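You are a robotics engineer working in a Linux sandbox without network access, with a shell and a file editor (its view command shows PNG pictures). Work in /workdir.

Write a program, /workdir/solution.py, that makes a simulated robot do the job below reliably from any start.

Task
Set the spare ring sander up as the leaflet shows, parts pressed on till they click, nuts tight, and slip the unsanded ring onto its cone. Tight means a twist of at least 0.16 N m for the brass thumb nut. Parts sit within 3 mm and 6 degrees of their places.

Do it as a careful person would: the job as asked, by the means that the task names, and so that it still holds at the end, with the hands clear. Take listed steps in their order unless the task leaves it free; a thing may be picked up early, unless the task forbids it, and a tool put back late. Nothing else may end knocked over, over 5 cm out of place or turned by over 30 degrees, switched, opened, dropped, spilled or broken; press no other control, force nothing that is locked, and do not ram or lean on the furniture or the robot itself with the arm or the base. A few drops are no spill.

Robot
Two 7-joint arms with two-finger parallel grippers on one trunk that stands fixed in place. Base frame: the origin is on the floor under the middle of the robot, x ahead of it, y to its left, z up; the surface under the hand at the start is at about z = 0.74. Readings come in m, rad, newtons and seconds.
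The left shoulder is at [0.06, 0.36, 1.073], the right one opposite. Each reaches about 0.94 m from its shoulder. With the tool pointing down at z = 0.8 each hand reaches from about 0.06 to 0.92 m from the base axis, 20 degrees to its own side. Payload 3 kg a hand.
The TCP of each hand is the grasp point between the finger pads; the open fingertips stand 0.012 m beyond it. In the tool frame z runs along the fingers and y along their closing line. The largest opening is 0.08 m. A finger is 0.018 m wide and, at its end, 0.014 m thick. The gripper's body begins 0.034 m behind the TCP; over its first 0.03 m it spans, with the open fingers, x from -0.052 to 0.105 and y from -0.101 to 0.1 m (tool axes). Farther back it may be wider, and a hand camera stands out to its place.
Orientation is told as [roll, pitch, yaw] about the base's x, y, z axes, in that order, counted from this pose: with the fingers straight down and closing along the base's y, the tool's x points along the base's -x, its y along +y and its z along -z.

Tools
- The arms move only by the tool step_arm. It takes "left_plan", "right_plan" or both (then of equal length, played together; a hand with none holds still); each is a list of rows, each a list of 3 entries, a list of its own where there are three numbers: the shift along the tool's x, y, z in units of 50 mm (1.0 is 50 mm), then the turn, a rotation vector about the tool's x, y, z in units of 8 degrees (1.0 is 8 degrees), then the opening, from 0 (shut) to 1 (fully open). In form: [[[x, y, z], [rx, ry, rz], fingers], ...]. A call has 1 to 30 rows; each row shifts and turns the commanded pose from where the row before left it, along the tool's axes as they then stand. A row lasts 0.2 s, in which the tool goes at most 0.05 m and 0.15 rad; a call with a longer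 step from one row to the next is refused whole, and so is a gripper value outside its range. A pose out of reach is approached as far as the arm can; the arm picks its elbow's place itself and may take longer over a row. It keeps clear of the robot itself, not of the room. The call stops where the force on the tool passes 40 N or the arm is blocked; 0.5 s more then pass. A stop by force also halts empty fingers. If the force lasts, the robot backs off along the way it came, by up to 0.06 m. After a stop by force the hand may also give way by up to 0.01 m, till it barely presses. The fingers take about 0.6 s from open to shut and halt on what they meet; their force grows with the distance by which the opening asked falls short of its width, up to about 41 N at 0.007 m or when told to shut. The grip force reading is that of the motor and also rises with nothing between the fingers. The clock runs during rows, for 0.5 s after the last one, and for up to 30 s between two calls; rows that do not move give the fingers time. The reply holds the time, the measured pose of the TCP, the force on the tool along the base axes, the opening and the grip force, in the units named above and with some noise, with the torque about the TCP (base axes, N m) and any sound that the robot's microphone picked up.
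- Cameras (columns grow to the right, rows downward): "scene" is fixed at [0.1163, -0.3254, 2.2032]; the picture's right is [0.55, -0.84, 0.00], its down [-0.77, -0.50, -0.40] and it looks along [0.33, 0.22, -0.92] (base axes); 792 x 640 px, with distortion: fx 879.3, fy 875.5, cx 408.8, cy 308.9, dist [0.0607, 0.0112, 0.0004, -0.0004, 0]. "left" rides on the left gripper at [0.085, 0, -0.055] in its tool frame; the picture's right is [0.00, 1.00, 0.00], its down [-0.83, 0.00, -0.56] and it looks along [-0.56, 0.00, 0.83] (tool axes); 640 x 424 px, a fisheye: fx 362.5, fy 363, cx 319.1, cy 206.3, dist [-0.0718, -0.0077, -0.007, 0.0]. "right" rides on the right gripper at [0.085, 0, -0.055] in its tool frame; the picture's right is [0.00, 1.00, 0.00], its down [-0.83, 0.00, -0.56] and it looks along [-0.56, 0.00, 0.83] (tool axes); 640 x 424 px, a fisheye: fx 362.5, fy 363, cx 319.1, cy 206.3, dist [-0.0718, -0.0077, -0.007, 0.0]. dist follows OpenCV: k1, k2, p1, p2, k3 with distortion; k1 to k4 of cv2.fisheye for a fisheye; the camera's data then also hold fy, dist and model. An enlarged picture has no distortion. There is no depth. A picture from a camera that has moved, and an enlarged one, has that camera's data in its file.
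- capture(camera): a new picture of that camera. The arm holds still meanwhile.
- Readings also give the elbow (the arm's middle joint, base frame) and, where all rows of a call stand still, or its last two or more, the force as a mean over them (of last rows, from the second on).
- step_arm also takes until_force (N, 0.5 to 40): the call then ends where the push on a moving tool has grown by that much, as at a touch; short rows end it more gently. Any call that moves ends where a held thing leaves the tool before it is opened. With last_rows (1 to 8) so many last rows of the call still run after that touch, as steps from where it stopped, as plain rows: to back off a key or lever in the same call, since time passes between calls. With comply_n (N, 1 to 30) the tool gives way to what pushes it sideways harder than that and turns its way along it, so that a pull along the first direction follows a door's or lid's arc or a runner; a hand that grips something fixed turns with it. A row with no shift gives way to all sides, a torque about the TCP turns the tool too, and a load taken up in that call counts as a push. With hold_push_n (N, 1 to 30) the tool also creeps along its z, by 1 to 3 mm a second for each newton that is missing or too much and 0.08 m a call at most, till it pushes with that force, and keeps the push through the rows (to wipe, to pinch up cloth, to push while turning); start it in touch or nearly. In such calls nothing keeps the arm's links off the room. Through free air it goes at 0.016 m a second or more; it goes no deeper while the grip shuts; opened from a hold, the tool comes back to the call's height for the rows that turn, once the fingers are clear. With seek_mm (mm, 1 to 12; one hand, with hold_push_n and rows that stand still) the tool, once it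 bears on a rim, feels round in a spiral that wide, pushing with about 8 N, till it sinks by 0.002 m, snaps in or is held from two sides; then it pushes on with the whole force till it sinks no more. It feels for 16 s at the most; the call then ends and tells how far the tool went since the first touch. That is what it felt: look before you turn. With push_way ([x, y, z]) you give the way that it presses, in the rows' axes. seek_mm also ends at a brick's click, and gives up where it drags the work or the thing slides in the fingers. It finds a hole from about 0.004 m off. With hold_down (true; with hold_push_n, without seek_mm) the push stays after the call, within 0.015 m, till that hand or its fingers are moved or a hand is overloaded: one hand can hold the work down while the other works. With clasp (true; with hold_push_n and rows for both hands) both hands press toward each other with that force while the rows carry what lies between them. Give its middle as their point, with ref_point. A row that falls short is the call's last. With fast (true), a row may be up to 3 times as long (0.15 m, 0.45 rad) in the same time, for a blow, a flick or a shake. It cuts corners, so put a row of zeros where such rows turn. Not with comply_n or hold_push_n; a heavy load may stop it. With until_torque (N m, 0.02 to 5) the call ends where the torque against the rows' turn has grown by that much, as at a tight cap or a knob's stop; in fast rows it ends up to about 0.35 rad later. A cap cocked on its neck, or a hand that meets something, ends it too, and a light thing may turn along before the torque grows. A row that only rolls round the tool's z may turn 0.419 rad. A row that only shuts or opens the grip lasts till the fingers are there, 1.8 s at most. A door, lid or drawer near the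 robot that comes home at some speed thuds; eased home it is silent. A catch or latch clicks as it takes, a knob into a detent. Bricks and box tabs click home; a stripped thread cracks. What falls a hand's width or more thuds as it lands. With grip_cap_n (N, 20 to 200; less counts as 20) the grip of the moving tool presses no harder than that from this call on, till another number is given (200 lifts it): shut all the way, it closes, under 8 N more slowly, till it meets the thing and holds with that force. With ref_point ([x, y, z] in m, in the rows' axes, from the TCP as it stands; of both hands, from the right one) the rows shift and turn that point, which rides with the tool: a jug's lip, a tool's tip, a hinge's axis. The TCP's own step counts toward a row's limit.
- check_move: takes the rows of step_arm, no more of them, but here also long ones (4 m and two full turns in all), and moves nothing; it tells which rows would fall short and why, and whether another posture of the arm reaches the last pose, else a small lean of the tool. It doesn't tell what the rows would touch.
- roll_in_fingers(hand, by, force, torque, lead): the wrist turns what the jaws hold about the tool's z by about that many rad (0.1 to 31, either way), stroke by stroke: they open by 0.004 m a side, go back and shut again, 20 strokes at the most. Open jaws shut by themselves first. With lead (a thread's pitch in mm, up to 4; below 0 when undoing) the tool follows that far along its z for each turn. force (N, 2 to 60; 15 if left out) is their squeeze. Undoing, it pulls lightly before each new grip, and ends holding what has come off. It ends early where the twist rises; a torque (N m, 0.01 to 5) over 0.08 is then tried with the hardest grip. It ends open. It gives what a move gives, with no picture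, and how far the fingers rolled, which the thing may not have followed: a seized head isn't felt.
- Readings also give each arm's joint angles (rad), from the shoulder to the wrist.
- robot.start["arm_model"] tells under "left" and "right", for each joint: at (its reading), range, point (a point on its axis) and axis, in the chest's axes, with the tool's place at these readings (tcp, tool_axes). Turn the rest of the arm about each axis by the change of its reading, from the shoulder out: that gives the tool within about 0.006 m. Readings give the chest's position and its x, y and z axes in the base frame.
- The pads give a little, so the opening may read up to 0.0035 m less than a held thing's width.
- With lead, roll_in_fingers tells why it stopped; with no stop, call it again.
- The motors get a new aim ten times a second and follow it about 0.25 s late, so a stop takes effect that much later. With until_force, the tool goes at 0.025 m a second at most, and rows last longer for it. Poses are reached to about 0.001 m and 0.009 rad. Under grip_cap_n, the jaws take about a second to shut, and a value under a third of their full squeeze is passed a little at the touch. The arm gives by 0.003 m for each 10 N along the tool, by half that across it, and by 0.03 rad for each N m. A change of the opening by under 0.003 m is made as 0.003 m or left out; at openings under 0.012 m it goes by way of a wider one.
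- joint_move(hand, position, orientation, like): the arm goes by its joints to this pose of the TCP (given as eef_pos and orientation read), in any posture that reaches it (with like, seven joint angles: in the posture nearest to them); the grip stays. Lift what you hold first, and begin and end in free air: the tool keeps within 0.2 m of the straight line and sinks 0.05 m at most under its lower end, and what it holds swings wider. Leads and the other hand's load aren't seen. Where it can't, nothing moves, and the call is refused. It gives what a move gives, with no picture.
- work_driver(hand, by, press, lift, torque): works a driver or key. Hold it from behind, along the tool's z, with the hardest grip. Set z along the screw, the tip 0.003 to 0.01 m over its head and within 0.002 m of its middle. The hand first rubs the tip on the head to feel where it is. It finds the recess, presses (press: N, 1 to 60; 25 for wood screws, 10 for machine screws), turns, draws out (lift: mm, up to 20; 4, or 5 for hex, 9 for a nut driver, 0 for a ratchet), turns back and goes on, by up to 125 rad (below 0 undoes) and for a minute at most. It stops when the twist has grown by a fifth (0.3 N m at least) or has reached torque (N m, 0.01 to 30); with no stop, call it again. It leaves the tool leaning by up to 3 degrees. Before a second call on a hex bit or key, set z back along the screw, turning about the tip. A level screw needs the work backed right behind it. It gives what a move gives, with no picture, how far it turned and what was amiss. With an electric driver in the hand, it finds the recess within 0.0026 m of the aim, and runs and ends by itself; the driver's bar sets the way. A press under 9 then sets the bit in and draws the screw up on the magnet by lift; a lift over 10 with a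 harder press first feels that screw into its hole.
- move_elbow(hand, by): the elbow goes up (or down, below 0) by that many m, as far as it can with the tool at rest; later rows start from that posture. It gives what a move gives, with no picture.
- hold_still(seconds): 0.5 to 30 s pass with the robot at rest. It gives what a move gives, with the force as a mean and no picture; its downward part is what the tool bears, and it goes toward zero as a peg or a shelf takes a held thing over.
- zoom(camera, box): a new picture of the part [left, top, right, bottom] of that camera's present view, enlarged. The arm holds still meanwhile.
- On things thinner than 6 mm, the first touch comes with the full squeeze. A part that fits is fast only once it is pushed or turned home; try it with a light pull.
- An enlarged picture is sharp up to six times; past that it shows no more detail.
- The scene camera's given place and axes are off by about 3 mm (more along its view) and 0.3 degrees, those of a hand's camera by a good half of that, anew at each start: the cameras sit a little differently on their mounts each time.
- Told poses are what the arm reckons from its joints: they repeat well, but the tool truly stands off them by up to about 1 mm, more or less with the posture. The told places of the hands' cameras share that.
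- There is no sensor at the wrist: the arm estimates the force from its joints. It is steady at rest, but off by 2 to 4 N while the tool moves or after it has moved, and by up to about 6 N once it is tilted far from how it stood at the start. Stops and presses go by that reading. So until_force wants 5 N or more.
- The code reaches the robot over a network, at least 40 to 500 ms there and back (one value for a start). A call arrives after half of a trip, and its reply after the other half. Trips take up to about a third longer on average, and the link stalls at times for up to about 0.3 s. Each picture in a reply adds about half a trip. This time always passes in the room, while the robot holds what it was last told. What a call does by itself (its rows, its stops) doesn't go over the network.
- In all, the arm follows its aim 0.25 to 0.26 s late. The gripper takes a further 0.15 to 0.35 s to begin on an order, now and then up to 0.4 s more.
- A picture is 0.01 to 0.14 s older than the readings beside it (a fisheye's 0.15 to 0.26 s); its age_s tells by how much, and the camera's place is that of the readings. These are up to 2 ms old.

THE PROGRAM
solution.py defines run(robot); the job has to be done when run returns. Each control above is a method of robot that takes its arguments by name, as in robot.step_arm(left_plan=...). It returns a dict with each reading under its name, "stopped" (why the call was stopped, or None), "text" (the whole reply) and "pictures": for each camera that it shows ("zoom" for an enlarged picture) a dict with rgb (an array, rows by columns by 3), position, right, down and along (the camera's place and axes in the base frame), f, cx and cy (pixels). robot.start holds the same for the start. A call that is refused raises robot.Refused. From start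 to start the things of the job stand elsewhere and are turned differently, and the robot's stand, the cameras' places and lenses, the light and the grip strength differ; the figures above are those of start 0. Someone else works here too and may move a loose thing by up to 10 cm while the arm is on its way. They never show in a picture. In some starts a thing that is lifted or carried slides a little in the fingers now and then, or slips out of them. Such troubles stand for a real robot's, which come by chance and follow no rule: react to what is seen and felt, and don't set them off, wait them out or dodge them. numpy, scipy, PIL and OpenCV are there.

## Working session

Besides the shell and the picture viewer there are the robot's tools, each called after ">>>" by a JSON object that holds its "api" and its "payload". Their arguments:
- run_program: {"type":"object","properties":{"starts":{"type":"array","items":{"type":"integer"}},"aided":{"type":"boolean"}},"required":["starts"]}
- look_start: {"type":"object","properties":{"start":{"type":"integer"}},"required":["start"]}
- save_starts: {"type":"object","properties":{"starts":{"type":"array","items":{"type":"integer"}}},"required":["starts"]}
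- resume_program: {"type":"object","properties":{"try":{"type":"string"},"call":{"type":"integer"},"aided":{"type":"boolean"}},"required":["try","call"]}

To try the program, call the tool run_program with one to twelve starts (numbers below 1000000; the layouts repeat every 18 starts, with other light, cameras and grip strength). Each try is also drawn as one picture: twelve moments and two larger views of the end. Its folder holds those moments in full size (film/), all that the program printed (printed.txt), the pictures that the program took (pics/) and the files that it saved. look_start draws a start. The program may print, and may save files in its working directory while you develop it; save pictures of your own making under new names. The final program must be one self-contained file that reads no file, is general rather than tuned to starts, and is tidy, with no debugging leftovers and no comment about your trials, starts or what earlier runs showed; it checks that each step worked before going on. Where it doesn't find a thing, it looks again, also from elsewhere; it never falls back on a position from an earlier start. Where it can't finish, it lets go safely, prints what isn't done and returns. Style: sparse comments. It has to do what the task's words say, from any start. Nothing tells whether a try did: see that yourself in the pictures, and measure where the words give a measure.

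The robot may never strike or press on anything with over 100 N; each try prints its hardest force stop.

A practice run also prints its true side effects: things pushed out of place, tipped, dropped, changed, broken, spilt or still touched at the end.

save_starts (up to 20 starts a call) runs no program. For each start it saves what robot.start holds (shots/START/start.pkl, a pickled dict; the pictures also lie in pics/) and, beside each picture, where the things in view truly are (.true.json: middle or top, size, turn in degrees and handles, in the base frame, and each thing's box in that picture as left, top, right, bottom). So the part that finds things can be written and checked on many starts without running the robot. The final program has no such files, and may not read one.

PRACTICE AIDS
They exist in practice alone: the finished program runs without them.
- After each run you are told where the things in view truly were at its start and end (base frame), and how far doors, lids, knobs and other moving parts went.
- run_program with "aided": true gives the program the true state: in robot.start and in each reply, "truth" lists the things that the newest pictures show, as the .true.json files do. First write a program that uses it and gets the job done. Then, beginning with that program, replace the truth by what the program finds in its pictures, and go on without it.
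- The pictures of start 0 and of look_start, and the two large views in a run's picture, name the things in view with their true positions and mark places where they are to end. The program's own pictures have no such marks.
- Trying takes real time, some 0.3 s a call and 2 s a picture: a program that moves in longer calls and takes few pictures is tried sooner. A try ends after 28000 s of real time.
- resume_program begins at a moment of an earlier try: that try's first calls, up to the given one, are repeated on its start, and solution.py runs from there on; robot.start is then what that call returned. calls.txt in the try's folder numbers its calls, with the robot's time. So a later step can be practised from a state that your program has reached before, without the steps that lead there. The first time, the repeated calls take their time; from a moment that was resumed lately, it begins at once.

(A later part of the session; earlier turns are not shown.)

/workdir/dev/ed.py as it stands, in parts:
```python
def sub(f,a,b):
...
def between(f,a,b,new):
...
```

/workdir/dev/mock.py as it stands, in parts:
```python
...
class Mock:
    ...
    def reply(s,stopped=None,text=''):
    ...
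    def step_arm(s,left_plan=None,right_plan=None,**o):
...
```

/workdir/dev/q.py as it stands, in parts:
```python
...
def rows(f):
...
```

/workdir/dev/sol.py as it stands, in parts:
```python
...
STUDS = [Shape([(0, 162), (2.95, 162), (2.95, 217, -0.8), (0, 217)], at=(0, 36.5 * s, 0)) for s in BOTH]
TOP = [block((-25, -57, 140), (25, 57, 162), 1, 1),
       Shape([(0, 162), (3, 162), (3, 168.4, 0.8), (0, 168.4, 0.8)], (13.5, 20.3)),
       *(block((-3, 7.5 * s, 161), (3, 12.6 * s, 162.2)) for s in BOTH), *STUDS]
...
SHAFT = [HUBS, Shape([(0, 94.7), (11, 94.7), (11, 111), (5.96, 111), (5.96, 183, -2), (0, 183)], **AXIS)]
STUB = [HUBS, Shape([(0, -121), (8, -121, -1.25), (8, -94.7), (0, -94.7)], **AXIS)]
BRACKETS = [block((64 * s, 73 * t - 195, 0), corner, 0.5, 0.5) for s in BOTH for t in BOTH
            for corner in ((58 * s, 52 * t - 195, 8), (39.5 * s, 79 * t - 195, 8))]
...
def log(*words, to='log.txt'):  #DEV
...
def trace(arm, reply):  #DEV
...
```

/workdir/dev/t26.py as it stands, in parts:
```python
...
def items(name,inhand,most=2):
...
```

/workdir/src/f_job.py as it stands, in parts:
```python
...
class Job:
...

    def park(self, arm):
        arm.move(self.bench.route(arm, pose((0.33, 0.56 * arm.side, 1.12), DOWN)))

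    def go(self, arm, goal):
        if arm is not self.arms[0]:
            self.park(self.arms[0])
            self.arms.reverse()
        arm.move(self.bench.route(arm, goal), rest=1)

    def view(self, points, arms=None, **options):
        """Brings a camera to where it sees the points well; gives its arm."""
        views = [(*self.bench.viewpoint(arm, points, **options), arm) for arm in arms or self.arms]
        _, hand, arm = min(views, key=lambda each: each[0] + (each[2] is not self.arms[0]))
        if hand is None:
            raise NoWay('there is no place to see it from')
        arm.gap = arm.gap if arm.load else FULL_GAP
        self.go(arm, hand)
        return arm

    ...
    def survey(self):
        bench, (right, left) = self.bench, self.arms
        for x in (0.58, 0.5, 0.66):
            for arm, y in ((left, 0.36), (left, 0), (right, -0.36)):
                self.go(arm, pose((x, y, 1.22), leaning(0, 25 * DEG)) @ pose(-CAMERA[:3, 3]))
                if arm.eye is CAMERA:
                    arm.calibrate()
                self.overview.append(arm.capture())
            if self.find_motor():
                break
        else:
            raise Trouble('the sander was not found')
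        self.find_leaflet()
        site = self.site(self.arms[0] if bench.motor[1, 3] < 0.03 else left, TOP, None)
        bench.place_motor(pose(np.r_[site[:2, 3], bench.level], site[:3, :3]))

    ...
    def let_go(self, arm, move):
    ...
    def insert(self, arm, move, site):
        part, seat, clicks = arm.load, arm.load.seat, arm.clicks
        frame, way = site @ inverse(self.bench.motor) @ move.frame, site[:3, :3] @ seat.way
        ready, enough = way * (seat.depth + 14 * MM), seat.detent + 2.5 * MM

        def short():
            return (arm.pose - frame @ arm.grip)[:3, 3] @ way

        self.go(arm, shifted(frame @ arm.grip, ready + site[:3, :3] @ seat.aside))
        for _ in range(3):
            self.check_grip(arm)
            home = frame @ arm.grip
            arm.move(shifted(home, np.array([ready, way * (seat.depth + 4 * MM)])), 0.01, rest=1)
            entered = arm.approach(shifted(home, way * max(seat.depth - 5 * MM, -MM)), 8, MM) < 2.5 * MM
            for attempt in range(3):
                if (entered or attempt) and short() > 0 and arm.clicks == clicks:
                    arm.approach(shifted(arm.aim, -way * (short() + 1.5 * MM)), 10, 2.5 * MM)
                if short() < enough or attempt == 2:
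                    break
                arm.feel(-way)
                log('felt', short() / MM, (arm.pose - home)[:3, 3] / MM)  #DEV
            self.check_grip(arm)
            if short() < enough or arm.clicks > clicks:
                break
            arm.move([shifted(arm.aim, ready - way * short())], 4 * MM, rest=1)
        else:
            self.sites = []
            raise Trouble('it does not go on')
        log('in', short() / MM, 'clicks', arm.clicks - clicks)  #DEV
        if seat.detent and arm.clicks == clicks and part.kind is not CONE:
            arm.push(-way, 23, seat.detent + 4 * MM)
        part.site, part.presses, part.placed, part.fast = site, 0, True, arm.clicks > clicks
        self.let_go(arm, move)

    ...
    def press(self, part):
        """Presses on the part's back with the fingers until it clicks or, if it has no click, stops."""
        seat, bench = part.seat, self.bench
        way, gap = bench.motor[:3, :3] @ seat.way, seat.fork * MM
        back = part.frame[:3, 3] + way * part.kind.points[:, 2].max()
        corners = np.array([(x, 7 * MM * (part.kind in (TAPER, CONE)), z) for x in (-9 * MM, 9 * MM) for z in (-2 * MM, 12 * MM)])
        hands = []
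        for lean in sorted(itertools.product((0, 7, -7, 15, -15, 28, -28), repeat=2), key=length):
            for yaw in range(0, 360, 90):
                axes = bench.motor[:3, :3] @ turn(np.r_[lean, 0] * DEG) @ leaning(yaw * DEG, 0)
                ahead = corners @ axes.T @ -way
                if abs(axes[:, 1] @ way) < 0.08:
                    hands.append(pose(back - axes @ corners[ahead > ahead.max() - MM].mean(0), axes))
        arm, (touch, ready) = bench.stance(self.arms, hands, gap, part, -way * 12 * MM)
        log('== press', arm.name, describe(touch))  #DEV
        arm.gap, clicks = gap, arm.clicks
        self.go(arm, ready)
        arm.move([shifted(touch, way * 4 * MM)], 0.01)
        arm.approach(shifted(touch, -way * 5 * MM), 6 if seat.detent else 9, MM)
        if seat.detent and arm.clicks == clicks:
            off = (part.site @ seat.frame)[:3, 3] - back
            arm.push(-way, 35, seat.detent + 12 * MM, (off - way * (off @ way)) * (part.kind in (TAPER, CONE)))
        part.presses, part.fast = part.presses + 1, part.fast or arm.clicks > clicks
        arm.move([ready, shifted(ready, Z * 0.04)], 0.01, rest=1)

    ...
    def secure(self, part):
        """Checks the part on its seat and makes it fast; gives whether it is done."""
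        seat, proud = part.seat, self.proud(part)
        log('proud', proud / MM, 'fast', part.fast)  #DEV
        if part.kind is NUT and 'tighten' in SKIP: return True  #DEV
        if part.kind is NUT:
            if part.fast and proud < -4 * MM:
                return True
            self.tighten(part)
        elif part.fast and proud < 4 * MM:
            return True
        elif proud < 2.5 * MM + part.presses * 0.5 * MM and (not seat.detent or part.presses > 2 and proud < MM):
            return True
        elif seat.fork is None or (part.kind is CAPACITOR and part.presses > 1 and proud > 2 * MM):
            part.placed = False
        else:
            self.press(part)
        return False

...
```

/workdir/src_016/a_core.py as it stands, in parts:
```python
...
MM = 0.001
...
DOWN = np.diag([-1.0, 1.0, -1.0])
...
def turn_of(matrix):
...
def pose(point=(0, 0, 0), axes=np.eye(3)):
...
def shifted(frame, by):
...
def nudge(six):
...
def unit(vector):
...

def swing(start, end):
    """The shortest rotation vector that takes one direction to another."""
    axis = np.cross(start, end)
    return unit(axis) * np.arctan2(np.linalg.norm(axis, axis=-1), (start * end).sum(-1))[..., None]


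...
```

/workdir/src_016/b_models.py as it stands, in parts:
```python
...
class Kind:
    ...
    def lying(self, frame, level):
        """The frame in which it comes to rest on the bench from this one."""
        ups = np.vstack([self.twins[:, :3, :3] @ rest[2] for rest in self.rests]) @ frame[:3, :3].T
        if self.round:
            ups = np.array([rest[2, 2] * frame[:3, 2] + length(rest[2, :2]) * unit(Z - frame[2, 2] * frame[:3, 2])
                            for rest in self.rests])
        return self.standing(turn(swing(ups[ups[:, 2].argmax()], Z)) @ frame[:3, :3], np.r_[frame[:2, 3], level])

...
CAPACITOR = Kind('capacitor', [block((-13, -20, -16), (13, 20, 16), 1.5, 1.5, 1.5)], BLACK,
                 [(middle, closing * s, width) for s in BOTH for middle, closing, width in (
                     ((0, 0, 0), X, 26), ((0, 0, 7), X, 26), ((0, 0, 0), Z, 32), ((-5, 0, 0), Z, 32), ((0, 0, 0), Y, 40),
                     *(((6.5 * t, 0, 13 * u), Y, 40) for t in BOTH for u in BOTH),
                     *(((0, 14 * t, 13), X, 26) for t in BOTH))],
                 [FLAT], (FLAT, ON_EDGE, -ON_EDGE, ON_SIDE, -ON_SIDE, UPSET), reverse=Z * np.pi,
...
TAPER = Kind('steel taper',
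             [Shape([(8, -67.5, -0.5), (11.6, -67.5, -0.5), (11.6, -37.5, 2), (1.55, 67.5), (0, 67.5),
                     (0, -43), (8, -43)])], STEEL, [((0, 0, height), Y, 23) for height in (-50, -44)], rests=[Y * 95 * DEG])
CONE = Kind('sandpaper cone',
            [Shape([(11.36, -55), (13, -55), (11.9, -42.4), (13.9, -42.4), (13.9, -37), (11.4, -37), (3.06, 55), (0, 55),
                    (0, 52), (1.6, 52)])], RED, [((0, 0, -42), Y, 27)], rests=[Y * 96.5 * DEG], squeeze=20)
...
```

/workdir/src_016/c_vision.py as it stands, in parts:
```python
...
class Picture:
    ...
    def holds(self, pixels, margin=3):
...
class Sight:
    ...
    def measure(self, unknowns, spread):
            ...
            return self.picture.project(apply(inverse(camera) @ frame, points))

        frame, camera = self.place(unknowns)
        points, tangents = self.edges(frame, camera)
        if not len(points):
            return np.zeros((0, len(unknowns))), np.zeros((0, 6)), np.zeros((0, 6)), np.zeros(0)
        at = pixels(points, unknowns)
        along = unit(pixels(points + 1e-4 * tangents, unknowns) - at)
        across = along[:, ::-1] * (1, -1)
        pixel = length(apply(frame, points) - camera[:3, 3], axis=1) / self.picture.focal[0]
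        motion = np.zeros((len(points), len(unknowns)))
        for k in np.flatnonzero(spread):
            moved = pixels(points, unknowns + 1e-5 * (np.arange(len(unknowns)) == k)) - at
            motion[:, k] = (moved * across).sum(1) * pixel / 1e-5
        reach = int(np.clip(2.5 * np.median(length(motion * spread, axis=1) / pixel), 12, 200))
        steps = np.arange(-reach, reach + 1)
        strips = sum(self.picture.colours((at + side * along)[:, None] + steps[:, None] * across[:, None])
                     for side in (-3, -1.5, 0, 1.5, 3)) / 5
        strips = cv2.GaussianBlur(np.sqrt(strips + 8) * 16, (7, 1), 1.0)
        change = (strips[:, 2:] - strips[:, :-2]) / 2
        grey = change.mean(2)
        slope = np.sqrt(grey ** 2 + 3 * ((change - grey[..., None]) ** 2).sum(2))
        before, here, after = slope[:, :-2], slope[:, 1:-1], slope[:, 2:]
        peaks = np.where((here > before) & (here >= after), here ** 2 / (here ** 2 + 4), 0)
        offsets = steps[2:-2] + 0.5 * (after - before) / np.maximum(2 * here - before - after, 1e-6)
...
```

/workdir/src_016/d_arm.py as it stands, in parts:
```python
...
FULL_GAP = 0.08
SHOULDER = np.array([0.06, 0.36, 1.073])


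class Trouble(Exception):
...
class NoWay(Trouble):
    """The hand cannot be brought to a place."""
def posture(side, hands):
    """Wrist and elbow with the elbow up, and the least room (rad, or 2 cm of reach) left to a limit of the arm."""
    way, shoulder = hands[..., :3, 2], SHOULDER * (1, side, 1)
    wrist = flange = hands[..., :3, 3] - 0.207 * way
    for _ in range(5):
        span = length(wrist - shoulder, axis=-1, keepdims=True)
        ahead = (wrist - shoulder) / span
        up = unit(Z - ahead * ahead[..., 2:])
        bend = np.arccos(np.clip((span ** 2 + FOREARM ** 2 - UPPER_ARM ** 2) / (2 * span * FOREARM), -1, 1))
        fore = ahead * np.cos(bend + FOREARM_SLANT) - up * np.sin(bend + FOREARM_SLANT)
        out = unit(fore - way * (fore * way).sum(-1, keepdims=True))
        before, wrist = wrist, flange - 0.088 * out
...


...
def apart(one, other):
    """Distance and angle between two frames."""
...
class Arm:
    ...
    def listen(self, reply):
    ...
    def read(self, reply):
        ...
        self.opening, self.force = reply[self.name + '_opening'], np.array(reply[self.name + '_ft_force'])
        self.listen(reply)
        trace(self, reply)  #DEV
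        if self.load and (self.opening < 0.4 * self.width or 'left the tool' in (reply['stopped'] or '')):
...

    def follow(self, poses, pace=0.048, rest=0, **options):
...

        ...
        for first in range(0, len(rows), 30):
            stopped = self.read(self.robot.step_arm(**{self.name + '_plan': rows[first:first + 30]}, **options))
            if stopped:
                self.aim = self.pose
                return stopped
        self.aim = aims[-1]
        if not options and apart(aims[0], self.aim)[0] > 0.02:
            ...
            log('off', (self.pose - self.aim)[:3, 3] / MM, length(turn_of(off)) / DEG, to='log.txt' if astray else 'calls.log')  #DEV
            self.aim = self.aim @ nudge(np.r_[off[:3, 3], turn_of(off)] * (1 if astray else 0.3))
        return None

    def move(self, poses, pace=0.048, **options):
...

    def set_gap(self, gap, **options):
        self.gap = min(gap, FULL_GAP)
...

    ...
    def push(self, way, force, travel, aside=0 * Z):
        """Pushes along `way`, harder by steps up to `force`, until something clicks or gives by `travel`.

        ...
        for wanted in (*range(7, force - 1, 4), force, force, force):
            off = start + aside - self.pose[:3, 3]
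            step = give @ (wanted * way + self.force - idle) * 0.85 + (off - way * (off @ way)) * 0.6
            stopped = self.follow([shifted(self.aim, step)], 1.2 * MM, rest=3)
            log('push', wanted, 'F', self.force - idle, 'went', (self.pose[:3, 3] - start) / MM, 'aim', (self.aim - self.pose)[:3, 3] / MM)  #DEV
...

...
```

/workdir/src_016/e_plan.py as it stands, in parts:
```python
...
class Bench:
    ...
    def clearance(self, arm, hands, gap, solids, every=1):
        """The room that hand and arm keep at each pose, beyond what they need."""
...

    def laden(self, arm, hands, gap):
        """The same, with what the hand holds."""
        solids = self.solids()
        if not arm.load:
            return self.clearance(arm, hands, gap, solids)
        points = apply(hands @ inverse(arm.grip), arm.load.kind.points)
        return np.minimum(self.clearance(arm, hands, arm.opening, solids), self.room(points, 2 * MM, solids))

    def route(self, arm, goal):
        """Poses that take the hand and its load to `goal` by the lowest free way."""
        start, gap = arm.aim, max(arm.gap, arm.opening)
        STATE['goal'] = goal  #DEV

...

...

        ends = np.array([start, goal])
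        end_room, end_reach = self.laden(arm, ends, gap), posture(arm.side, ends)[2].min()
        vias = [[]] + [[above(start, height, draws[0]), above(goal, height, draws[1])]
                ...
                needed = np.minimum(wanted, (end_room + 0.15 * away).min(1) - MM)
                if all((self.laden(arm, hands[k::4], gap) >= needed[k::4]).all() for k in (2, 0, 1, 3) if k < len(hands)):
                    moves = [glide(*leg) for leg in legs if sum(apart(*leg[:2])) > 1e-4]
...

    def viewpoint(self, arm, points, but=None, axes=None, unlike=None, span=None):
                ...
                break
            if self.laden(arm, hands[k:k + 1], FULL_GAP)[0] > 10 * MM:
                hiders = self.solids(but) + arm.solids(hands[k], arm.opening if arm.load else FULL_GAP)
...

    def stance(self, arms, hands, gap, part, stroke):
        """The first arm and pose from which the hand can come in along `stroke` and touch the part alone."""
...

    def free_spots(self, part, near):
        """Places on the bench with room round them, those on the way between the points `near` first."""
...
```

```bash
cd /workdir/runs; awk '/== carry dust pan/{f=1} /== carry steel taper/{f=0} f' 016_start40/log.txt | grep -v "^[0-9]* fit .*\[[0-9]* [0-9]*\]" | cut -c1-170 | head -70; grep -B3 -A22 "TROUBLE sandpaper" 016_start32/log.txt | grep -v "^[0-9]* fit .*\[[0-9]* [0-9]*\]" | cut -c1-170
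```

```text
1313 == carry dust pan right -5/0 > 90/-0 True 0.50
1322 off [-1.61 1.48 -1.43] 0.40
1330 fit dust pan [365] share 0.95 moved [0.33 -0.20 0.00] [0.00 0.00 0.06 0.00 -0.00 0.00] at [757.1 -391.3 757.5] 84.8
1334 approach left 0.19 side [0.33 -0.07 -0.01] of 10 F [0.50 0.20 0.70] False
1336 gripped 3.00 for 2.80
1342 fit dust pan [372] share 0.96 moved [0.72 0.12 0.48] [-0.37 0.01 -0.05 0.00 0.00 0.00] at [788.2 -261.9 777.7] 0.35
1347 approach left 0.20 side [0.32 0.66 -0.00] of 8 F [0.20 0.10 0.70] False
1348 approach left 3.70 side [0.62 0.45 0.00] of 10 F [-0.20 1.30 7.00] False
1348 fit dust pan [376] share 0.97 moved [0.28 -0.02 -0.09] [-0.25 0.11 -0.17 -0.00 0.00 0.00] at [789.2 -244.4 757.9] 0.80
1351 fit dust pan [378] share 0.97 moved [-0.07 -0.01 0.06] [-0.19 0.07 -0.13 -0.00 0.00 0.00] at [788.4 -245.1 774.0] 0.95
1356 approach left 0.62 side [-0.42 -0.17 0.00] of 8 F [0.20 1.40 0.70] False
1358 approach left 5.32 side [0.52 -0.42 0.00] of 10 F [-0.10 1.30 0.10] True
1359 approach left 5.32 side [0.00 0.00 0.00] of 10 F [0.20 1.40 0.50] True
1366 STOPPED stopped in row 3 (right hand): it sank and bears again, or is held from two sides; the commanded pose is now the measured one
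1366 felt 3.32 [-4.82 -2.27 3.32]
1368 approach left 4.82 side [0.10 0.00 0.00] of 10 F [1.20 -0.40 7.60] False
1376 STOPPED stopped in row 3 (right hand): it sank and bears again, or is held from two sides; the commanded pose is now the measured one
1376 felt 3.02 [-2.02 2.63 3.02]
1378 approach left 4.22 side [0.60 0.00 0.00] of 10 F [-3.70 -0.60 8.20] False
1378 fit dust pan [387] share 0.98 moved [0.21 -0.05 -0.27] [-0.34 0.50 -0.13 -0.00 0.00 0.00] at [787.3 -242.3 759.9] 0.58
1380 fit dust pan [389] share 0.96 moved [0.05 0.05 0.03] [-0.06 0.06 -0.19 0.00 0.00 0.00] at [786.8 -242.6 774.7] 0.65
1386 approach left 1.05 side [0.42 0.35 -0.00] of 8 F [-1.30 1.00 4.50] False
1387 approach left 7.08 side [1.65 1.11 0.00] of 10 F [-1.00 1.30 2.70] True
1388 approach left 6.68 side [2.20 0.50 0.00] of 10 F [0.30 0.40 1.70] True
1406 felt 3.14 [3.52 0.76 3.14]
1407 approach left 4.84 side [0.80 0.40 0.00] of 10 F [-1.00 1.50 1.30] True
1409 approach left 4.74 side [1.80 0.20 0.00] of 10 F [0.20 0.70 1.80] True
1426 felt 2.94 [7.42 -0.24 2.94]
1428 approach left 4.44 side [-0.30 -0.20 0.00] of 10 F [0.70 1.70 1.00] True
1429 approach left 4.44 side [0.70 0.20 0.00] of 10 F [-1.20 1.60 7.40] False
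1429 fit dust pan [400] share 0.98 moved [0.05 -0.03 -0.67] [0.21 0.30 -0.01 -0.00 0.00 0.00] at [796.7 -245.9 763.0] -0.35
1432 TROUBLE dust pan it does not go on
1432 fit dust pan [402] share 0.97 moved [0.34 -0.07 0.20] [-0.19 0.04 -0.05 -0.00 0.00 0.00] at [796.2 -246.9 776.0] -0.29
1442 fit dust pan [405] share 0.91 moved [-0.17 0.16 0.98] [0.16 0.22 0.05 0.00 -0.00 -0.00] at [447.5 -240.5 816.1] -149.9
1446 approach left 2.86 side [0.71 -0.02 0.00] of 6 F [-1.10 -0.60 0.20] True
1447 approach left 2.86 side [0.30 0.20 0.00] of 6 F [-1.10 -0.60 3.60] True
1450 == carry dust pan right 30/10 > 0/10 True 0.09
1460 fit dust pan [416] share 0.97 moved [-0.40 -1.33 -0.66] [0.00 0.00 -0.26 -0.00 -0.00 -0.00] at [447.9 -241.1 756.8] -150.2
1464 approach left -0.35 side [0.28 -0.07 -0.00] of 10 F [0.60 0.40 1.60] False
1466 gripped 3.00 for 2.80
1471 fit dust pan [423] share 0.96 moved [-0.63 0.03 -0.57] [0.08 -0.07 -0.21 -0.00 -0.00 0.00] at [788.0 -263.8 779.4] -179.8
1476 approach left -0.64 side [0.31 -0.58 0.00] of 8 F [-0.60 0.70 1.40] False
1478 approach left 1.16 side [0.73 0.31 0.00] of 10 F [0.50 0.20 2.40] False
1478 fit dust pan [427] share 0.96 moved [-0.23 -0.08 0.04] [0.28 -0.03 -0.00 -0.00 0.00 0.00] at [788.4 -246.9 757.0] -179.8
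1478 in 0.54 clicks 0
1481 fit dust pan [430] share 0.96 moved [-0.23 0.26 -0.49] [-0.03 -0.11 -0.06 -0.00 0.00 0.00] at [788.5 -247.0 757.0] -179.9
1481 proud -0.12 fast False
1677 == carry sandpaper cone right 90/5 > 90/5 True 0.52
1692 fit sandpaper cone [534] share 0.11 moved [2.23 1.28 0.02] [0.00 0.00 1.57 -0.00 -0.00 0.00] at [563.6 -227.9 760.7] 1.17
1692 TROUBLE sandpaper cone it is not where it was
1692 == find sandpaper cone
1698 identify [562.7 -193.4 759.4] share 0.80 [559.5 -196.2 756.4] up [-0.99 0.00 -0.11]
1698 == carry sandpaper cone right 100/-16 > 90/-10 True 0.33
1704 fit sandpaper cone [542] share 0.74 moved [-0.10 0.82 0.05] [0.00 0.00 -0.03 -0.00 0.00 -0.00] at [559.3 -195.4 756.4] -58.9
1708 approach left 0.33 side [-0.22 0.18 -0.00] of 10 F [-0.20 0.10 3.30] False
1710 gripped 26.3 for 27.0
1715 fit sandpaper cone [549] share 0.82 moved [-0.13 -0.36 0.73] [-0.15 0.62 -0.42 -0.00 -0.00 0.00] at [737.1 -302.8 826.4] 69.9
1719 approach left 0.53 side [0.36 -0.00 0.40] of 8 F [-1.20 -0.80 2.10] False
1728 approach left 0.32 side [0.12 -0.00 0.73] of 10 F [0.90 -1.30 0.80] False
1728 fit sandpaper cone [554] share 0.85 moved [3.36 -0.02 0.67] [0.06 0.50 0.34 -0.00 0.01 -0.00] at [736.9 -190.9 826.5] 69.0
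1728 in 1.42 clicks 0
1731 fit sandpaper cone [557] share 0.76 moved [-0.55 -0.03 1.34] [0.49 -0.05 -0.00 -0.00 -0.00 -0.00] at [736.9 -192.3 826.2] 69.3
1731 proud 2.83 fast False
1731 == press right 90/0
1737 approach left 2.58 side [0.12 -0.00 -0.00] of 6 F [0.80 -5.70 0.70] False
```

```bash
cd /workdir/runs; grep -v "^[0-9]* fit capacitor .*\[[0-9]* [0-9]*\]" 016_start38/log.txt | awk '$1>=440 && $1<=530 || $1>=604 && $1<=660' | grep -v " push " | cut -c1-170 | head -60; python - <<'E'
import re,glob,numpy as np,collections
FS=[(.737,.05),(.737,-.25),(.787,.1),(.787,-.05),(.787,-.05),(.737,0),(.787,.05),(.737,.05),(.787,.05),(.737,.05),(.787,0),(.787,.1),(.787,0),(.737,-.05),(.737,0),(.737,0),(.737,-.05),(.737,-.05)]
D=collections.defaultdict(list)
for f in sorted(glob.glob('/workdir/runs/016*/log.txt')):
    n=int(f.split('start')[1].split('/')[0])
    for l in open(f):
        m=re.match(r'\d+ fit (TOP|STUDS|SHAFT|STUB|BRACKETS) .*share (\S+) .* at \[(.*?)\] (\S+)',l)
        if m: D[m[1]].append(np.r_[np.array(m[3].split(),float)-np.r_[FS[n%18],.74]*1000,float(m[4]),float(m[2])])
np.set_printoptions(precision=2,suppress=True)
for k,v in D.items(): v=np.array(v); print(k,len(v),'mean',v.mean(0),'sd',v.std(0),'min',v.min(0),'max',v.max(0))
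E
```

```text
450 fit capacitor [150] share 0.94 moved [-0.03 0.71 -0.55] [0.00 0.00 0.24 -0.00 -0.01 -0.01] at [775.9 390.5 752.4] -90.7
453 approach left 0.34 side [0.03 0.13 -0.00] of 10 F [-1.60 -0.40 -2.20] False
456 gripped 39.6 for 40.0
461 fit capacitor [157] share 0.94 moved [-0.07 -0.02 0.45] [-0.27 0.25 -0.03 0.00 -0.00 0.00] at [745.9 389.8 817.9] -89.8
465 approach left 0.13 side [0.05 0.07 0.00] of 6 F [-1.40 -1.00 -1.70] False
467 == carry capacitor left -180/-0 > -90/-0 True 0.58
478 fit TOP [163 165] share 0.71 moved [0.26 2.05 -0.56] [0.00 0.00 -0.07 0.00 0.01 0.00] at [786.4 101.9 739.4] -0.05
484 fit capacitor [167] share 0.95 moved [-0.00 5.29 -0.60] [0.00 0.00 -0.47 -0.01 -0.01 -0.01] at [746.1 395.2 755.3] -90.2
484 == carry capacitor left 180/-0 > -90/-0 True 0.63
488 fit capacitor [169] share 0.96 moved [-0.45 -0.11 -0.35] [0.00 0.00 -0.01 -0.01 -0.00 -0.00] at [745.6 395.1 755.0] -90.2
491 approach left 0.30 side [0.36 0.01 0.00] of 10 F [-1.70 0.60 -1.10] False
494 gripped 26.0 for 26.0
502 fit capacitor [176] share 0.96 moved [-0.09 -0.55 0.69] [0.70 -0.50 0.04 -0.00 0.00 -0.00] at [785.6 101.3 937.7] -0.45
507 approach left 4.61 side [-0.29 0.44 0.00] of 8 F [-3.20 0.10 5.90] False
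507 fit capacitor [179] share 0.96 moved [0.65 -0.19 0.02] [-0.58 0.01 0.05 0.01 -0.00 -0.00] at [785.9 103.0 923.3] -0.14
507 in 5.80 clicks 0
524 fit capacitor [190] share 0.64 moved [0.01 0.28 0.19] [0.51 -0.73 -0.94 0.00 0.00 0.00] at [786.0 101.8 923.1] -1.05
524 proud 5.68 fast False
524 == press left 0/0
604 fit capacitor [233] share 0.61 moved [-0.56 2.09 -0.08] [0.00 0.00 -1.57 -0.00 0.00 -0.00] at [786.2 102.1 925.8] -1.64
608 approach left -0.50 side [0.46 -0.31 0.00] of 10 F [-1.10 1.10 -0.70] False
611 gripped 25.2 for 26.0
614 fit capacitor [240] share 0.60 moved [-0.43 0.05 3.08] [0.28 2.52 -1.02 -0.01 -0.00 -0.00] at [786.8 101.4 934.8] 1.24
614 fit capacitor [240] share 0.97 moved [-0.70 -0.18 5.06] [-0.43 11.4 0.10 -0.01 0.00 0.00] at [786.5 101.5 932.7] 0.12
620 approach left 3.66 side [0.41 -1.15 0.00] of 8 F [-0.20 -3.30 4.70] False
620 fit capacitor [243] share 0.98 moved [0.01 -0.25 0.49] [0.11 -0.05 0.04 -0.00 0.00 -0.00] at [786.6 100.6 921.9] -0.18
620 in 4.65 clicks 0
628 HEARD [heard: snap]
632 fit capacitor [251] share 0.98 moved [-0.43 0.70 -0.80] [-0.27 -0.51 -0.12 0.01 0.00 -0.00] at [786.5 100.3 916.1] -0.34
632 proud -1.34 fast True
632 == carry capacitor cover left -107/-20 > -90/-20 True 0.37
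637 fit capacitor cover [253] share 0.77 moved [-0.33 -0.09 -0.44] [0.00 0.00 -0.07 0.00 -0.00 -0.00] at [456.9 302.5 760.4] -16.7
640 approach left 0.09 side [-0.04 0.01 -0.00] of 10 F [-1.90 0.90 -1.00] False
643 gripped 47.0 for 46.8
649 fit capacitor cover [260] share 0.69 moved [-0.56 0.07 0.74] [-0.53 0.97 -0.47 0.00 -0.00 -0.00] at [786.7 100.9 989.9] -179.6
653 approach left 0.02 side [0.09 0.23 -0.00] of 8 F [-2.10 0.80 -1.00] False
659 approach left 4.12 side [0.57 -0.71 0.00] of 10 F [-0.20 -3.30 5.10] False
TOP 29 mean [-0.29  0.58  0.4  -0.03  0.64] sd [0.58 0.86 0.81 0.15 0.05] min [-1.7  -1.   -1.1  -0.35  0.54] max [0.9  2.6  2.1  0.37 0.75]
STUDS 20 mean [ 0.31  0.6   0.44 -0.01  0.71] sd [0.68 0.83 0.73 0.15 0.05] min [-0.7  -1.4  -1.   -0.37  0.56] max [2.3  1.9  1.8  0.34 0.79]
SHAFT 11 mean [-0.25  0.83 -0.46 -0.05  0.7 ] sd [0.67 0.52 0.64 0.07 0.05] min [-1.3   0.   -1.7  -0.16  0.58] max [0.8  1.7  0.9  0.06 0.76]
BRACKETS 12 mean [ 0.08 -0.48 -0.83  0.09  0.56] sd [0.5  0.71 0.72 0.13 0.04] min [-0.8  -2.1  -2.   -0.05  0.51] max [1.   0.2  0.7  0.41 0.62]
STUB 12 mean [ 0.06 -0.4  -0.65  0.02  0.71] sd [0.3  0.6  0.42 0.12 0.06] min [-0.5  -1.5  -1.4  -0.17  0.56] max [0.5  0.4  0.1  0.31 0.78]
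```

```bash
cd /workdir/runs; cat > /workdir/dev/ins.py <<'E'
import re,glob,sys,collections
D=collections.defaultdict(list)
for f in sorted(glob.glob(f'/workdir/runs/{sys.argv[1]}*/log.txt')):
    run=f.split('/')[3].replace('_start','/')[1:]; cur=None; s=''
    def flush():
        if cur and s: D[cur].append(f'{run}:{s}')
    for l in open(f):
        m=re.match(r'\d+ == carry (.*) (left|right) ',l)
        if m:
            if m[1]!=cur: flush(); cur=m[1]; s=''
            continue
        w=l.split()
        if len(w)<2: continue
        if w[1]=='in': s+=f' in{float(w[2]):.1f}'
        elif w[1]=='felt': s+='F'
        elif w[1]=='push': last=w[2]; s=re.sub(r'\^\d+$','',s)+'^'+w[2]
        elif w[1]=='HEARD': s=re.sub(r'\^\d+$','',s)+('!' if 'snap' in l else '?')
        elif w[1]=='proud': s+=f' p{float(w[2]):.1f}'
        elif w[1:3]==['==','press']: s+=' P'
        elif w[1]=='TROUBLE': s+=' T'
    flush()
for k,v in D.items():
    if len(sys.argv)>2 and k not in sys.argv[2:]: continue
    print(k,' | '.join(x[:70] for x in v)); print()
E
python /workdir/dev/ins.py "01[346]" capacitor; python /workdir/dev/ins.py 016 | grep -v "^capacitor 1"
```

```text
capacitor 13/0:F in-0.9 p1.0 P! p0.6 | 13/12:FFF TFFF TFFF T | 13/13: TF in3.3 p3.5 P p2.0 P! p-1.0 | 13/16:? T T T | 13/3:FFF TF in2.6 p3.6 P! p1.2 | 13/4:FF in3.1 p2.7 P! p-0.8 | 13/5:F in2.4 p1.5 P! p-2.2 T | 13/6:FF in3.2 p5.0 P! p1.2 | 13/7:FFF TF in3.0 p3.0 P! p2.2 P p1.4 | 14/0: in5.3!^23 p-0.4 | 14/1: in4.9^23 p2.8 P!^27 p-0.2 | 14/13: T in5.6^23 p-1.7 P!^23 p-0.7 | 14/14: T T T T | 14/15: in5.2!^23 p-0.3 | 14/2: T T T | 14/3: in6.9^23 p6.4 P!^23 p3.0 | 14/5: in5.0!^23 p-1.2 | 16/30: in5.1!^23 p-0.2 | 16/31: T in4.4!^19 p-0.8 | 16/32: in4.5!^23 p-1.6 | 16/33: in4.9!^19 p-0.7 | 16/34: in6.0^23 p5.8 P!^23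 p-0.9 | 16/35: in4.7!^19 p-1.6 | 16/36: in2.9!^15 p-2.0 | 16/37: in5.3^23 p4.1 P!^23 p-0.4 | 16/38: in5.8^23 p5.7 P^35 p8.9 P T p9.9 P^35 p8.5 in4.7!^19 p-1.3 | 16/39: in4.9^23 p3.8 P!^27 p0.7 | 16/40: T in5.8^23 p5.7 P!^23 p3.1 | 16/41: in5.0!^23 p-2.2


capacitor cover 16/30: in2.2 p0.3 | 16/31: in0.5 p0.9 | 16/32: in-1.4 p-0.3 | 16/33: in2.4 p0.5 | 16/34: in-0.9 p-0.5 | 16/35: in-1.6 p-0.6 | 16/36:F in1.1 p1.0 | 16/37: in0.1 p0.8 | 16/38:F in-0.8 p-0.9 | 16/39:FFF in2.4 T T T T T T T T T T T T T T T T T T T | 16/40: in1.5 p-0.1 | 16/41: T in-1.4 p-1.2

thumb nut 16/30: in-1.4 p-1.9 p-7.5 in-0.4 p-1.1 p-8.0 | 16/31: in-0.7 p-0.8 p-7.5F in-0.9 p-1.3 p-6.2 | 16/32: in-1.6 p-1.3 p-6.9 in-1.3 p-0.8 p-6.9 | 16/33: in0.1 p-0.1 p-7.0F in-1.3 p-2.2 p-7.0 | 16/34: in-1.9 p-1.3 p-7.9 in-0.9 p-0.9 p-7.3 | 16/35: T in-0.7 p-2.0 p-5.4 p-7.4F in-2.9 p-3.1 p-9.5 | 16/36: in-1.4 p-1.8 p-7.0F in-0.5 p-0.7 p-6.9 | 16/37: in-1.7 p-1.0 p-7.4 in-0.1 p-1.2 p-6.7 | 16/38: in-1.0 p-1.9 p-6.7 in-0.4 p-0.7 p-6.7 | 16/40: in-0.8 p-0.9 p-6.2 in0.1 p0.0 p-6.0 | 16/41: in-1.1 p-1.1 p-6.6 in-1.0 p-0.9 p-6.5

flange 16/30: in-0.3 p0.6 | 16/30: in-0.2 p0.7 | 16/31: in0.5 p-0.2 | 16/31: in0.6 p-0.3 | 16/32: in0.0 p-0.1 | 16/32: in0.3 p0.1 | 16/33: in-0.7 p0.4 | 16/33: in-0.3 p0.3 | 16/34: in0.1 p0.0 | 16/34: in0.3 p0.0 | 16/35: in-1.0 p-0.3 | 16/35: in-0.9 p0.1 | 16/36: in-0.7 p0.2 | 16/36: in-0.3 p0.3 | 16/37: in-0.6 p-0.2 | 16/37: in-0.2 p-0.2 | 16/38: in-0.9 p0.4 | 16/38: in-1.0 p-0.3 | 16/40: in-0.3 p0.4 | 16/40: in-0.2 p0.5 | 16/41: in-0.1 p0.2 | 16/41: in-0.5 p0.2

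emery drum 16/30: in-0.3 p0.6 | 16/31: in0.3 p-0.5 | 16/32: in-0.3 p0.3 | 16/33: in-0.6 p0.5 | 16/34: in-0.3 p0.0 | 16/35: in-1.0 p-0.4 | 16/36: in-0.8 p-0.0 | 16/37: in-0.6 p0.5 | 16/38: in-1.0 p0.2 | 16/40: in-0.3 p0.7 | 16/41: in-0.2 p0.5

felt wheel 16/30: in-0.3 p0.2 | 16/31: in0.6 p0.2 | 16/32: in0.1 p0.5 | 16/33: in-0.4 p0.6 | 16/34: in-0.1 p0.0 | 16/35: in-0.5 p-0.0 | 16/36: in-0.1 p1.2 | 16/37: in-0.5 p-0.1 | 16/38: in-0.9 p-0.2 | 16/40: in-0.2 p0.8 | 16/41: in-0.1 p0.5

locking collar 16/30: in0.5!^19 p-0.1 | 16/31: in1.5!^23 p-0.7 | 16/32: in1.1!^23 p-0.1 | 16/33: in0.5!^15 p-0.5 | 16/34: in1.1!^19 p-0.2 | 16/35: in-0.2!^11 p-0.4 | 16/36: in0.6!^23 p-0.1 | 16/37: in0.5!^23 p-0.2 | 16/38: in0.3!^19 p-0.1 | 16/40: in0.8!^23 p0.3 | 16/41: in0.3!^15 p-0.3

dust pan 16/30: in0.1 p-0.4 | 16/31: in0.3 p0.2 | 16/32: in0.7 p-1.1 | 16/33: in1.2 p-0.2 | 16/34: in0.8 p0.9 | 16/35: T in-0.3 p-0.9 | 16/36: in-0.7 p-0.8 | 16/37: in0.0 p-0.6 | 16/38: in1.3 p1.3 | 16/40:FFFF T in0.5 p-0.1 | 16/41: in0.9 p-0.4

steel taper 16/30: in0.8!^23 p-0.7 | 16/31: in1.5!^15 p1.2 | 16/32: in2.0!^19 p0.5 | 16/33: in1.3!^15 p1.9 | 16/34: in2.3!^11 p1.8 | 16/35:F in0.8!^23 p1.1 | 16/36: in1.4!^15 p1.4 | 16/37: in2.4!^11 p2.2 | 16/38: in-1.1!^23 p-0.2 | 16/40: in0.6!^15 p1.2 | 16/41: in1.8!^11 p1.8

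sandpaper cone 16/30: in0.0 p1.3 P!^15 p-0.2 | 16/31: in-0.1 p1.0 P!^19 p0.7 | 16/32: T in1.4 p2.8 P!^15 p-0.1 | 16/33: in0.3 p1.6 P!^15 p0.7 | 16/34: in0.1 p1.5 P!^15 p0.8 | 16/35: in0.0 p1.5 P!^19 p0.2 | 16/36: in0.5 p1.6 P!^15 p0.0 | 16/37: in1.0 p2.7 P!^15 p1.1 | 16/38: in-0.5 p1.8 P!^15 p1.0 | 16/40: in-0.1 p1.2 P!^15 p0.7 | 16/41: in0.7 p2.8 P!^15 p0.6

clamp ring 16/30: in0.9!^11 p0.0 | 16/31: in1.6!^23 p-0.2 | 16/32: in1.7!^11 p0.9 | 16/33: in1.6!^11 p0.7 | 16/34: in1.8^23 p-7.3 T p-7.2 P!^27 p-7.1 | 16/35: in1.8!^15 p0.7 | 16/36: in2.0^23 p1.5 T p1.5 T p1.7 T p1.7 T p1.8 T p1.9 T p1.9 T p2.0  | 16/37: in2.4!^11 p0.9 | 16/38: in1.6!^23 p0.1 | 16/40: in1.0!^19 p0.4 | 16/41: in1.9!^11 p0.7

unsanded ring 16/30: in-0.9 p-0.6 | 16/31: in-1.1 p-1.1 | 16/32: in-0.2 p-0.7 | 16/33: in-0.7 p-0.1 | 16/34: in-0.4 p-0.3 | 16/35: in-0.1 p-0.4 | 16/37: in-0.0 p-0.3 | 16/38: in-0.9 p-0.8 | 16/40: in-0.8 p0.7 | 16/41: in-0.0 p-0.0
```

```bash
cd /workdir/runs; grep -l "joint_move" */calls.txt | head; grep -l check_move */calls.txt | head -3; ls 012*/ | head -20; grep -h -i "joint_move\|check" 012_start*/printed.txt | head -8 | cut -c1-400; tail -5 014_start3/printed.txt | cut -c1-200;  grep "fit capacitor " 014_start3/log.txt | tail -3 | cut -c1-200; grep -v "fit capacitor .*\[[0-9]* [0-9]*\]" 016_start40/log.txt | grep -B3 -A4 "HEARD" | head -9 | cut -c1-200
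```

```text
012_start0/:
calls.log
calls.txt
film
film.png
log.txt
pics
printed.txt
solution.py

012_start7/:
calls.log
calls.txt
film
film.png
log.txt
pics
printed.txt
solution.py
The sander is set up and the ring is on its cone.
233 fit capacitor cover [110] share 0.80 moved [0.34 0.05 0.47] [-0.43 1.02 -0.15 0.01 -0.00 -0.01] true-est [0.31 0.01 0.26]
243 fit capacitor cover [114] share 0.76 moved [0.72 0.12 -0.36] [0.25 -0.24 0.24 0.01 0.00 -0.01] true-est [0.26 -0.17 0.25]
247 fit capacitor cover [117] share 0.75 moved [0.09 0.00 -2.00] [-0.44 -0.06 0.07 0.00 -0.00 -0.00] true-est [-0.30 0.47 0.17]
402 push 11 F [-1.00 0.70 7.90] went [0.00 -0.10 -0.10] aim [-0.80 -0.80 -6.40]
404 push 15 F [-1.00 0.20 11.3] went [-0.10 0.10 -0.60] aim [-1.30 -0.70 -9.20]
406 push 19 F [-2.40 -1.40 15.8] went [0.00 0.10 -1.70] aim [-1.90 -0.70 -11.7]
408 HEARD [heard: snap]
408 push 23 F [3.10 -0.40 17.9] went [-0.60 0.10 -5.60] aim [-2.00 -1.20 -11.2]
412 fit capacitor [147] share 0.68 moved [-0.59 -1.08 -2.55] [0.72 -0.11 0.22 0.00 0.00 -0.00] at [786.1 -50.3 921.3] -0.07
412 proud 3.12 fast True
412 == rake capacitor cover left 90/35
--
```

```bash
cd /workdir/dev; cat pics.py | head -20; rm -f /tmp/m.png; python - <<'E'
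import cv2,numpy as np,glob
ims=[cv2.imread('/workdir/start0/pics/000_scene.png')]
f=sorted(glob.glob('/workdir/runs/016_start39/film/*'))
print(len(f),f[:3])
ims.append(cv2.resize(cv2.imread(f[5]),(792,640)))
cv2.imwrite('/tmp/m.png',np.hstack(ims))
E
```

```text
from show import *
ims=[]
for a in sys.argv[1:]:
    if '_start' in a: run=a; continue
    im=cv2.imread(pic_path(run,int(a))+'.png')[:,:,::-1].copy(); w=int(os.environ.get('S',480))
    im=cv2.resize(im,(w,w*im.shape[0]//im.shape[1]),interpolation=cv2.INTER_AREA); cv2.putText(im,f'{run[-2:]}:{a}',(4,16),0,.5,(255,255,0),1); ims.append(im)
sheet(ims,int(os.environ.get('C',3)))
12 ['/workdir/runs/016_start39/film/00_0s.png', '/workdir/runs/016_start39/film/01_50s.png', '/workdir/runs/016_start39/film/02_96s.png']
```

View /tmp/m.png

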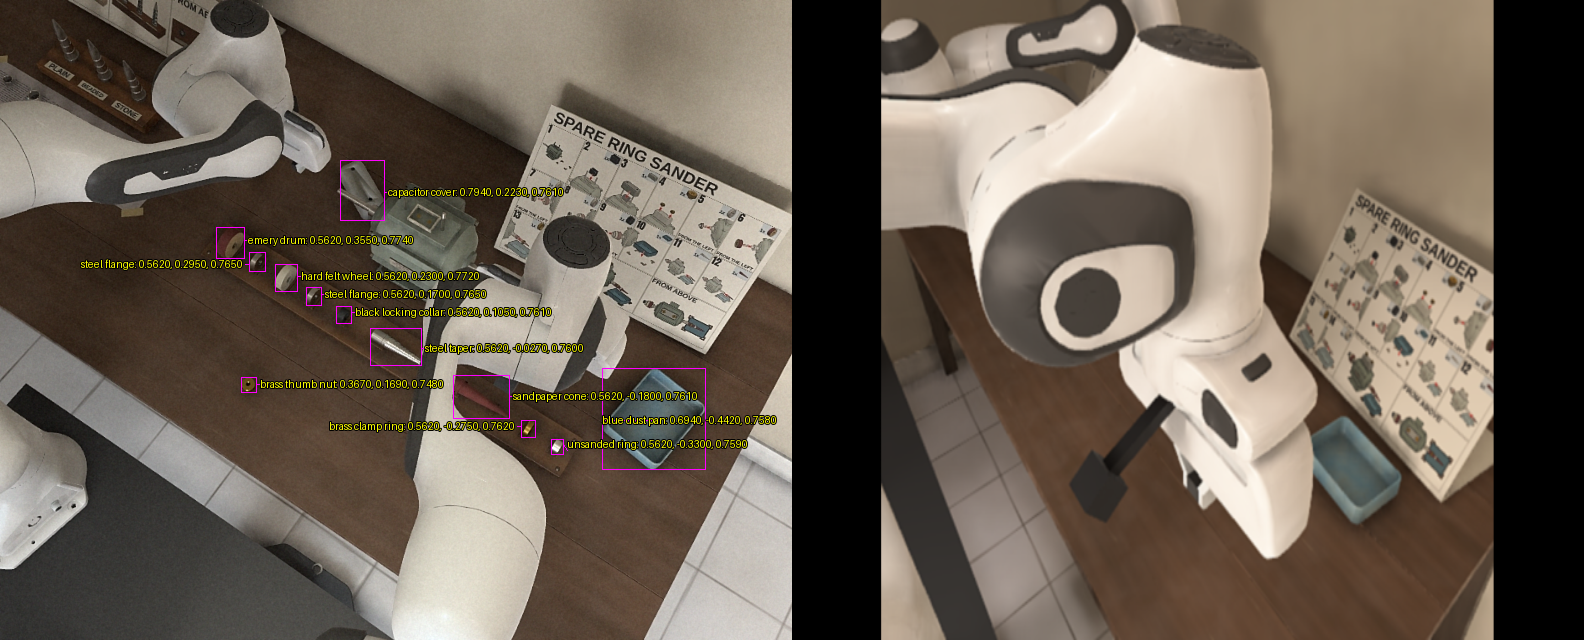

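```bash
cd /workdir/dev; export OMP_NUM_THREADS=1 OPENBLAS_NUM_THREADS=1; python - <<'E'
from ed import *
sub('d_arm.py',"SHOULDER = np.array([0.06, 0.36, 1.073])\n","SHOULDER = np.array([0.06, 0.36, 1.073])\nPLAIN_POSTURE = [0, 0.4, 0, 1.5, 0, 1.3, 0]\n")
sub('d_arm.py',"        self.listen(reply)\n        trace(self, reply)","""        yaw, pitch = reply[self.name + '_joint angles'][:2]
        self.wound = abs(yaw) > 1.6 and pitch < 0  # the shoulder is turned back to front
        self.listen(reply)
        trace(self, reply)""")
sub('d_arm.py',"""            self.aim = self.aim @ nudge(np.r_[off[:3, 3], turn_of(off)] * (1 if astray else 0.3))
        return None
""","""            self.aim = self.aim @ nudge(np.r_[off[:3, 3], turn_of(off)] * (1 if astray else 0.3))
        return None
""")
sub('d_arm.py',"""            stopped = self.read(self.robot.step_arm(**{self.name + '_plan': rows[first:first + 30]}, **options))
            if stopped:
                self.aim = self.pose
                return stopped
""","""            reply = self.robot.step_arm(**{self.name + '_plan': rows[first:first + 30]}, **options)
            stopped = self.read(reply)
            if not stopped and 'out of reach' in reply['text'] and apart(self.pose, aims[:first + 31][-1])[0] > 8 * MM:
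                self.aim = self.pose
                raise NoWay(f'the {self.name} arm fell short')
            if stopped:
                self.aim = self.pose
                return stopped
""")
sub('d_arm.py',"""    def set_gap(self""","""    def straighten(self):
        \"\"\"Goes by the joints to a place high over the bench, in the plain posture.\"\"\"
        with suppress(self.robot.Refused):
            self.read(self.robot.joint_move(hand=self.name, position=[0.68, 0.42 * self.side, 1.14],
                                            orientation=[0, 0, 0], like=PLAIN_POSTURE))
            self.aim = self.pose

    def set_gap(self""")
between('f_job.py',"    def park(self, arm):","    def view(",'''    def park(self, arm):
        arm.move(self.bench.route(arm, pose((0.33, 0.56 * arm.side, 1.12), DOWN)))

    def go(self, arm, goal):
        """Takes the hand to `goal`, the other arm being parked; a wound arm is straightened first."""
        for _ in range(2):
            if arm is not self.arms[0] or arm.wound:
                self.park(self.arms[0])
                self.arms.sort(key=lambda each: each is not arm)
                arm.straighten()
            arm.move(self.bench.route(arm, goal), rest=1)
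            if not arm.wound:
                break

''')
sub('f_job.py',"((left, 0.36), (left, 0), (right, -0.36))","((left, 0.36), (left, 0.03), (right, -0.36))")
sub('f_job.py',"        for x in (0.58, 0.5, 0.66):\n","        for x in (0.58, 0.5, 0.42):\n")
# both openings along a route
sub('e_plan.py','''    def laden(self, arm, hands, gap):
        """The same, with what the hand holds."""
        solids = self.solids()
        if not arm.load:
            return self.clearance(arm, hands, gap, solids)
''','''    def laden(self, arm, hands, gaps):
        """The same, with what the hand holds or else with the fingers at any of these openings."""
        solids = self.solids()
        if not arm.load:
            return np.min([self.clearance(arm, hands, gap, solids) for gap in gaps], 0)
''')
sub('e_plan.py',"        start, gap = arm.aim, max(arm.gap, arm.opening)\n","        start, gaps = arm.aim, [arm.gap] + [arm.opening] * (abs(arm.gap - arm.opening) > 2 * MM)\n")
sub('e_plan.py',"self.laden(arm, ends, gap), posture","self.laden(arm, ends, gaps), posture")
sub('e_plan.py',"self.laden(arm, hands[k::4], gap)","self.laden(arm, hands[k::4], gaps)")
sub('e_plan.py',"self.laden(arm, hands[k:k + 1], FULL_GAP)[0]","self.laden(arm, hands[k:k + 1], (FULL_GAP, 0))[0]")
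# stance checked on the seat's own axis
between('e_plan.py',"    def stance(","    def free_spots(",'''    def stance(self, arms, hands, gap, part, stroke, off):
        """The first arm and pose from which the hand can come in along `stroke` and touch the part alone;
        the part was seen `off` the axis of its seat."""
        for slack, hand, arm in itertools.product((0, 1.5 * MM), hands, arms):
            ends = shifted(hand, np.array([0 * stroke, -stroke]))
            if posture(arm.side, ends)[2].min() > 0.3 and self.clearance(arm, shifted(ends, -off), gap, self.solids(part)).min() > -slack:
                return arm, ends
        raise NoWay('the hand cannot get at it')

''')
sub('f_job.py',"""        arm, (touch, ready) = bench.stance(self.arms, hands, gap, part, -way * 12 * MM)
""","""        off = across(back - (bench.motor @ seat.frame)[:3, 3], way)
        arm, (touch, ready) = bench.stance(self.arms, hands, gap, part, -way * 12 * MM, off)
""")
sub('f_job.py',"""            off = (part.site @ seat.frame)[:3, 3] - back
            arm.push(-way, 35, seat.detent + 12 * MM, (off - way * (off @ way)) * (part.kind in (TAPER, CONE)))
""","""            sag = across(back - (part.site @ seat.frame)[:3, 3], way) * (part.kind in (TAPER, CONE))
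            arm.push(-way, 35, seat.detent + 12 * MM, -sag)
""")
sub('d_arm.py',"""            off = start + aside - self.pose[:3, 3]
            step = give @ (wanted * way + self.force - idle) * 0.85 + (off - way * (off @ way)) * 0.6
""","""            step = give @ (wanted * way + self.force - idle) * 0.85 + across(start + aside - self.pose[:3, 3], way) * 0.6
""")
sub('a_core.py',"def swing(start, end):",'''def across(vector, way):
    return vector - way * (vector * way).sum(-1, keepdims=True)


def swing(start, end):''')
sub('d_arm.py',"unit(Z - ahead * ahead[..., 2:])","unit(across(Z, ahead))")
sub('d_arm.py',"unit(fore - way * (fore * way).sum(-1, keepdims=True))","unit(across(fore, way))")
sub('b_models.py',"unit(Z - frame[2, 2] * frame[:3, 2])","unit(across(Z, frame[:3, 2]))")
sub('c_vision.py',"""        across = along[:, ::-1] * (1, -1)""","""        normal = along[:, ::-1] * (1, -1)""")
sub('c_vision.py',"(moved * across)","(moved * normal)")
sub('c_vision.py',"* across[:, None])","* normal[:, None])")
# insertion
sub('f_job.py',"seat.detent + 2.5 * MM\n\n","seat.detent + 3.5 * MM\n\n")
sub('f_job.py',"""                if short() < enough or attempt == 2:
                    break
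""","""                if attempt == 2 or arm.clicks > clicks or short() < min(enough, seat.depth - 3 * MM * (not attempt) + enough * attempt):
                    break
""")
sub('f_job.py',"""arm.clicks > clicks
        self.let_go(arm, move)
""","""arm.clicks > clicks
        self.let_go(arm, move)
        slid = seat.detent * (not part.fast) - (part.frame - frame)[:3, 3] @ way
        part.frame = shifted(part.frame, way * max(0, slid))
""")
between('f_job.py',"        elif part.fast and proud < 4 * MM:","        else:\n            self.press(part)",'''        elif proud < 4 * MM and (part.fast or seat.fork is None):
            return True
        elif proud < 2.5 * MM + part.presses * 0.5 * MM and (not seat.detent or part.presses > 2 and proud < MM):
            return True
        elif seat.fork is None or (part.kind is CAPACITOR and proud > (4 if part.presses else 7.5) * MM):
            part.placed, self.sites = False, []
''')
E
grep -n "attempt" ../src/f_job.py; grep -n "def across" -A3 ../src/a_core.py
```

```text
265:            for attempt in range(3):
266:                if (entered or attempt) and short() > 0 and arm.clicks == clicks:
268:                if attempt == 2 or arm.clicks > clicks or short() < min(enough, seat.depth - 3 * MM * (not attempt) + enough * attempt):
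49:def across(vector, way):
50-    return vector - way * (vector * way).sum(-1, keepdims=True)
51-
52-
```

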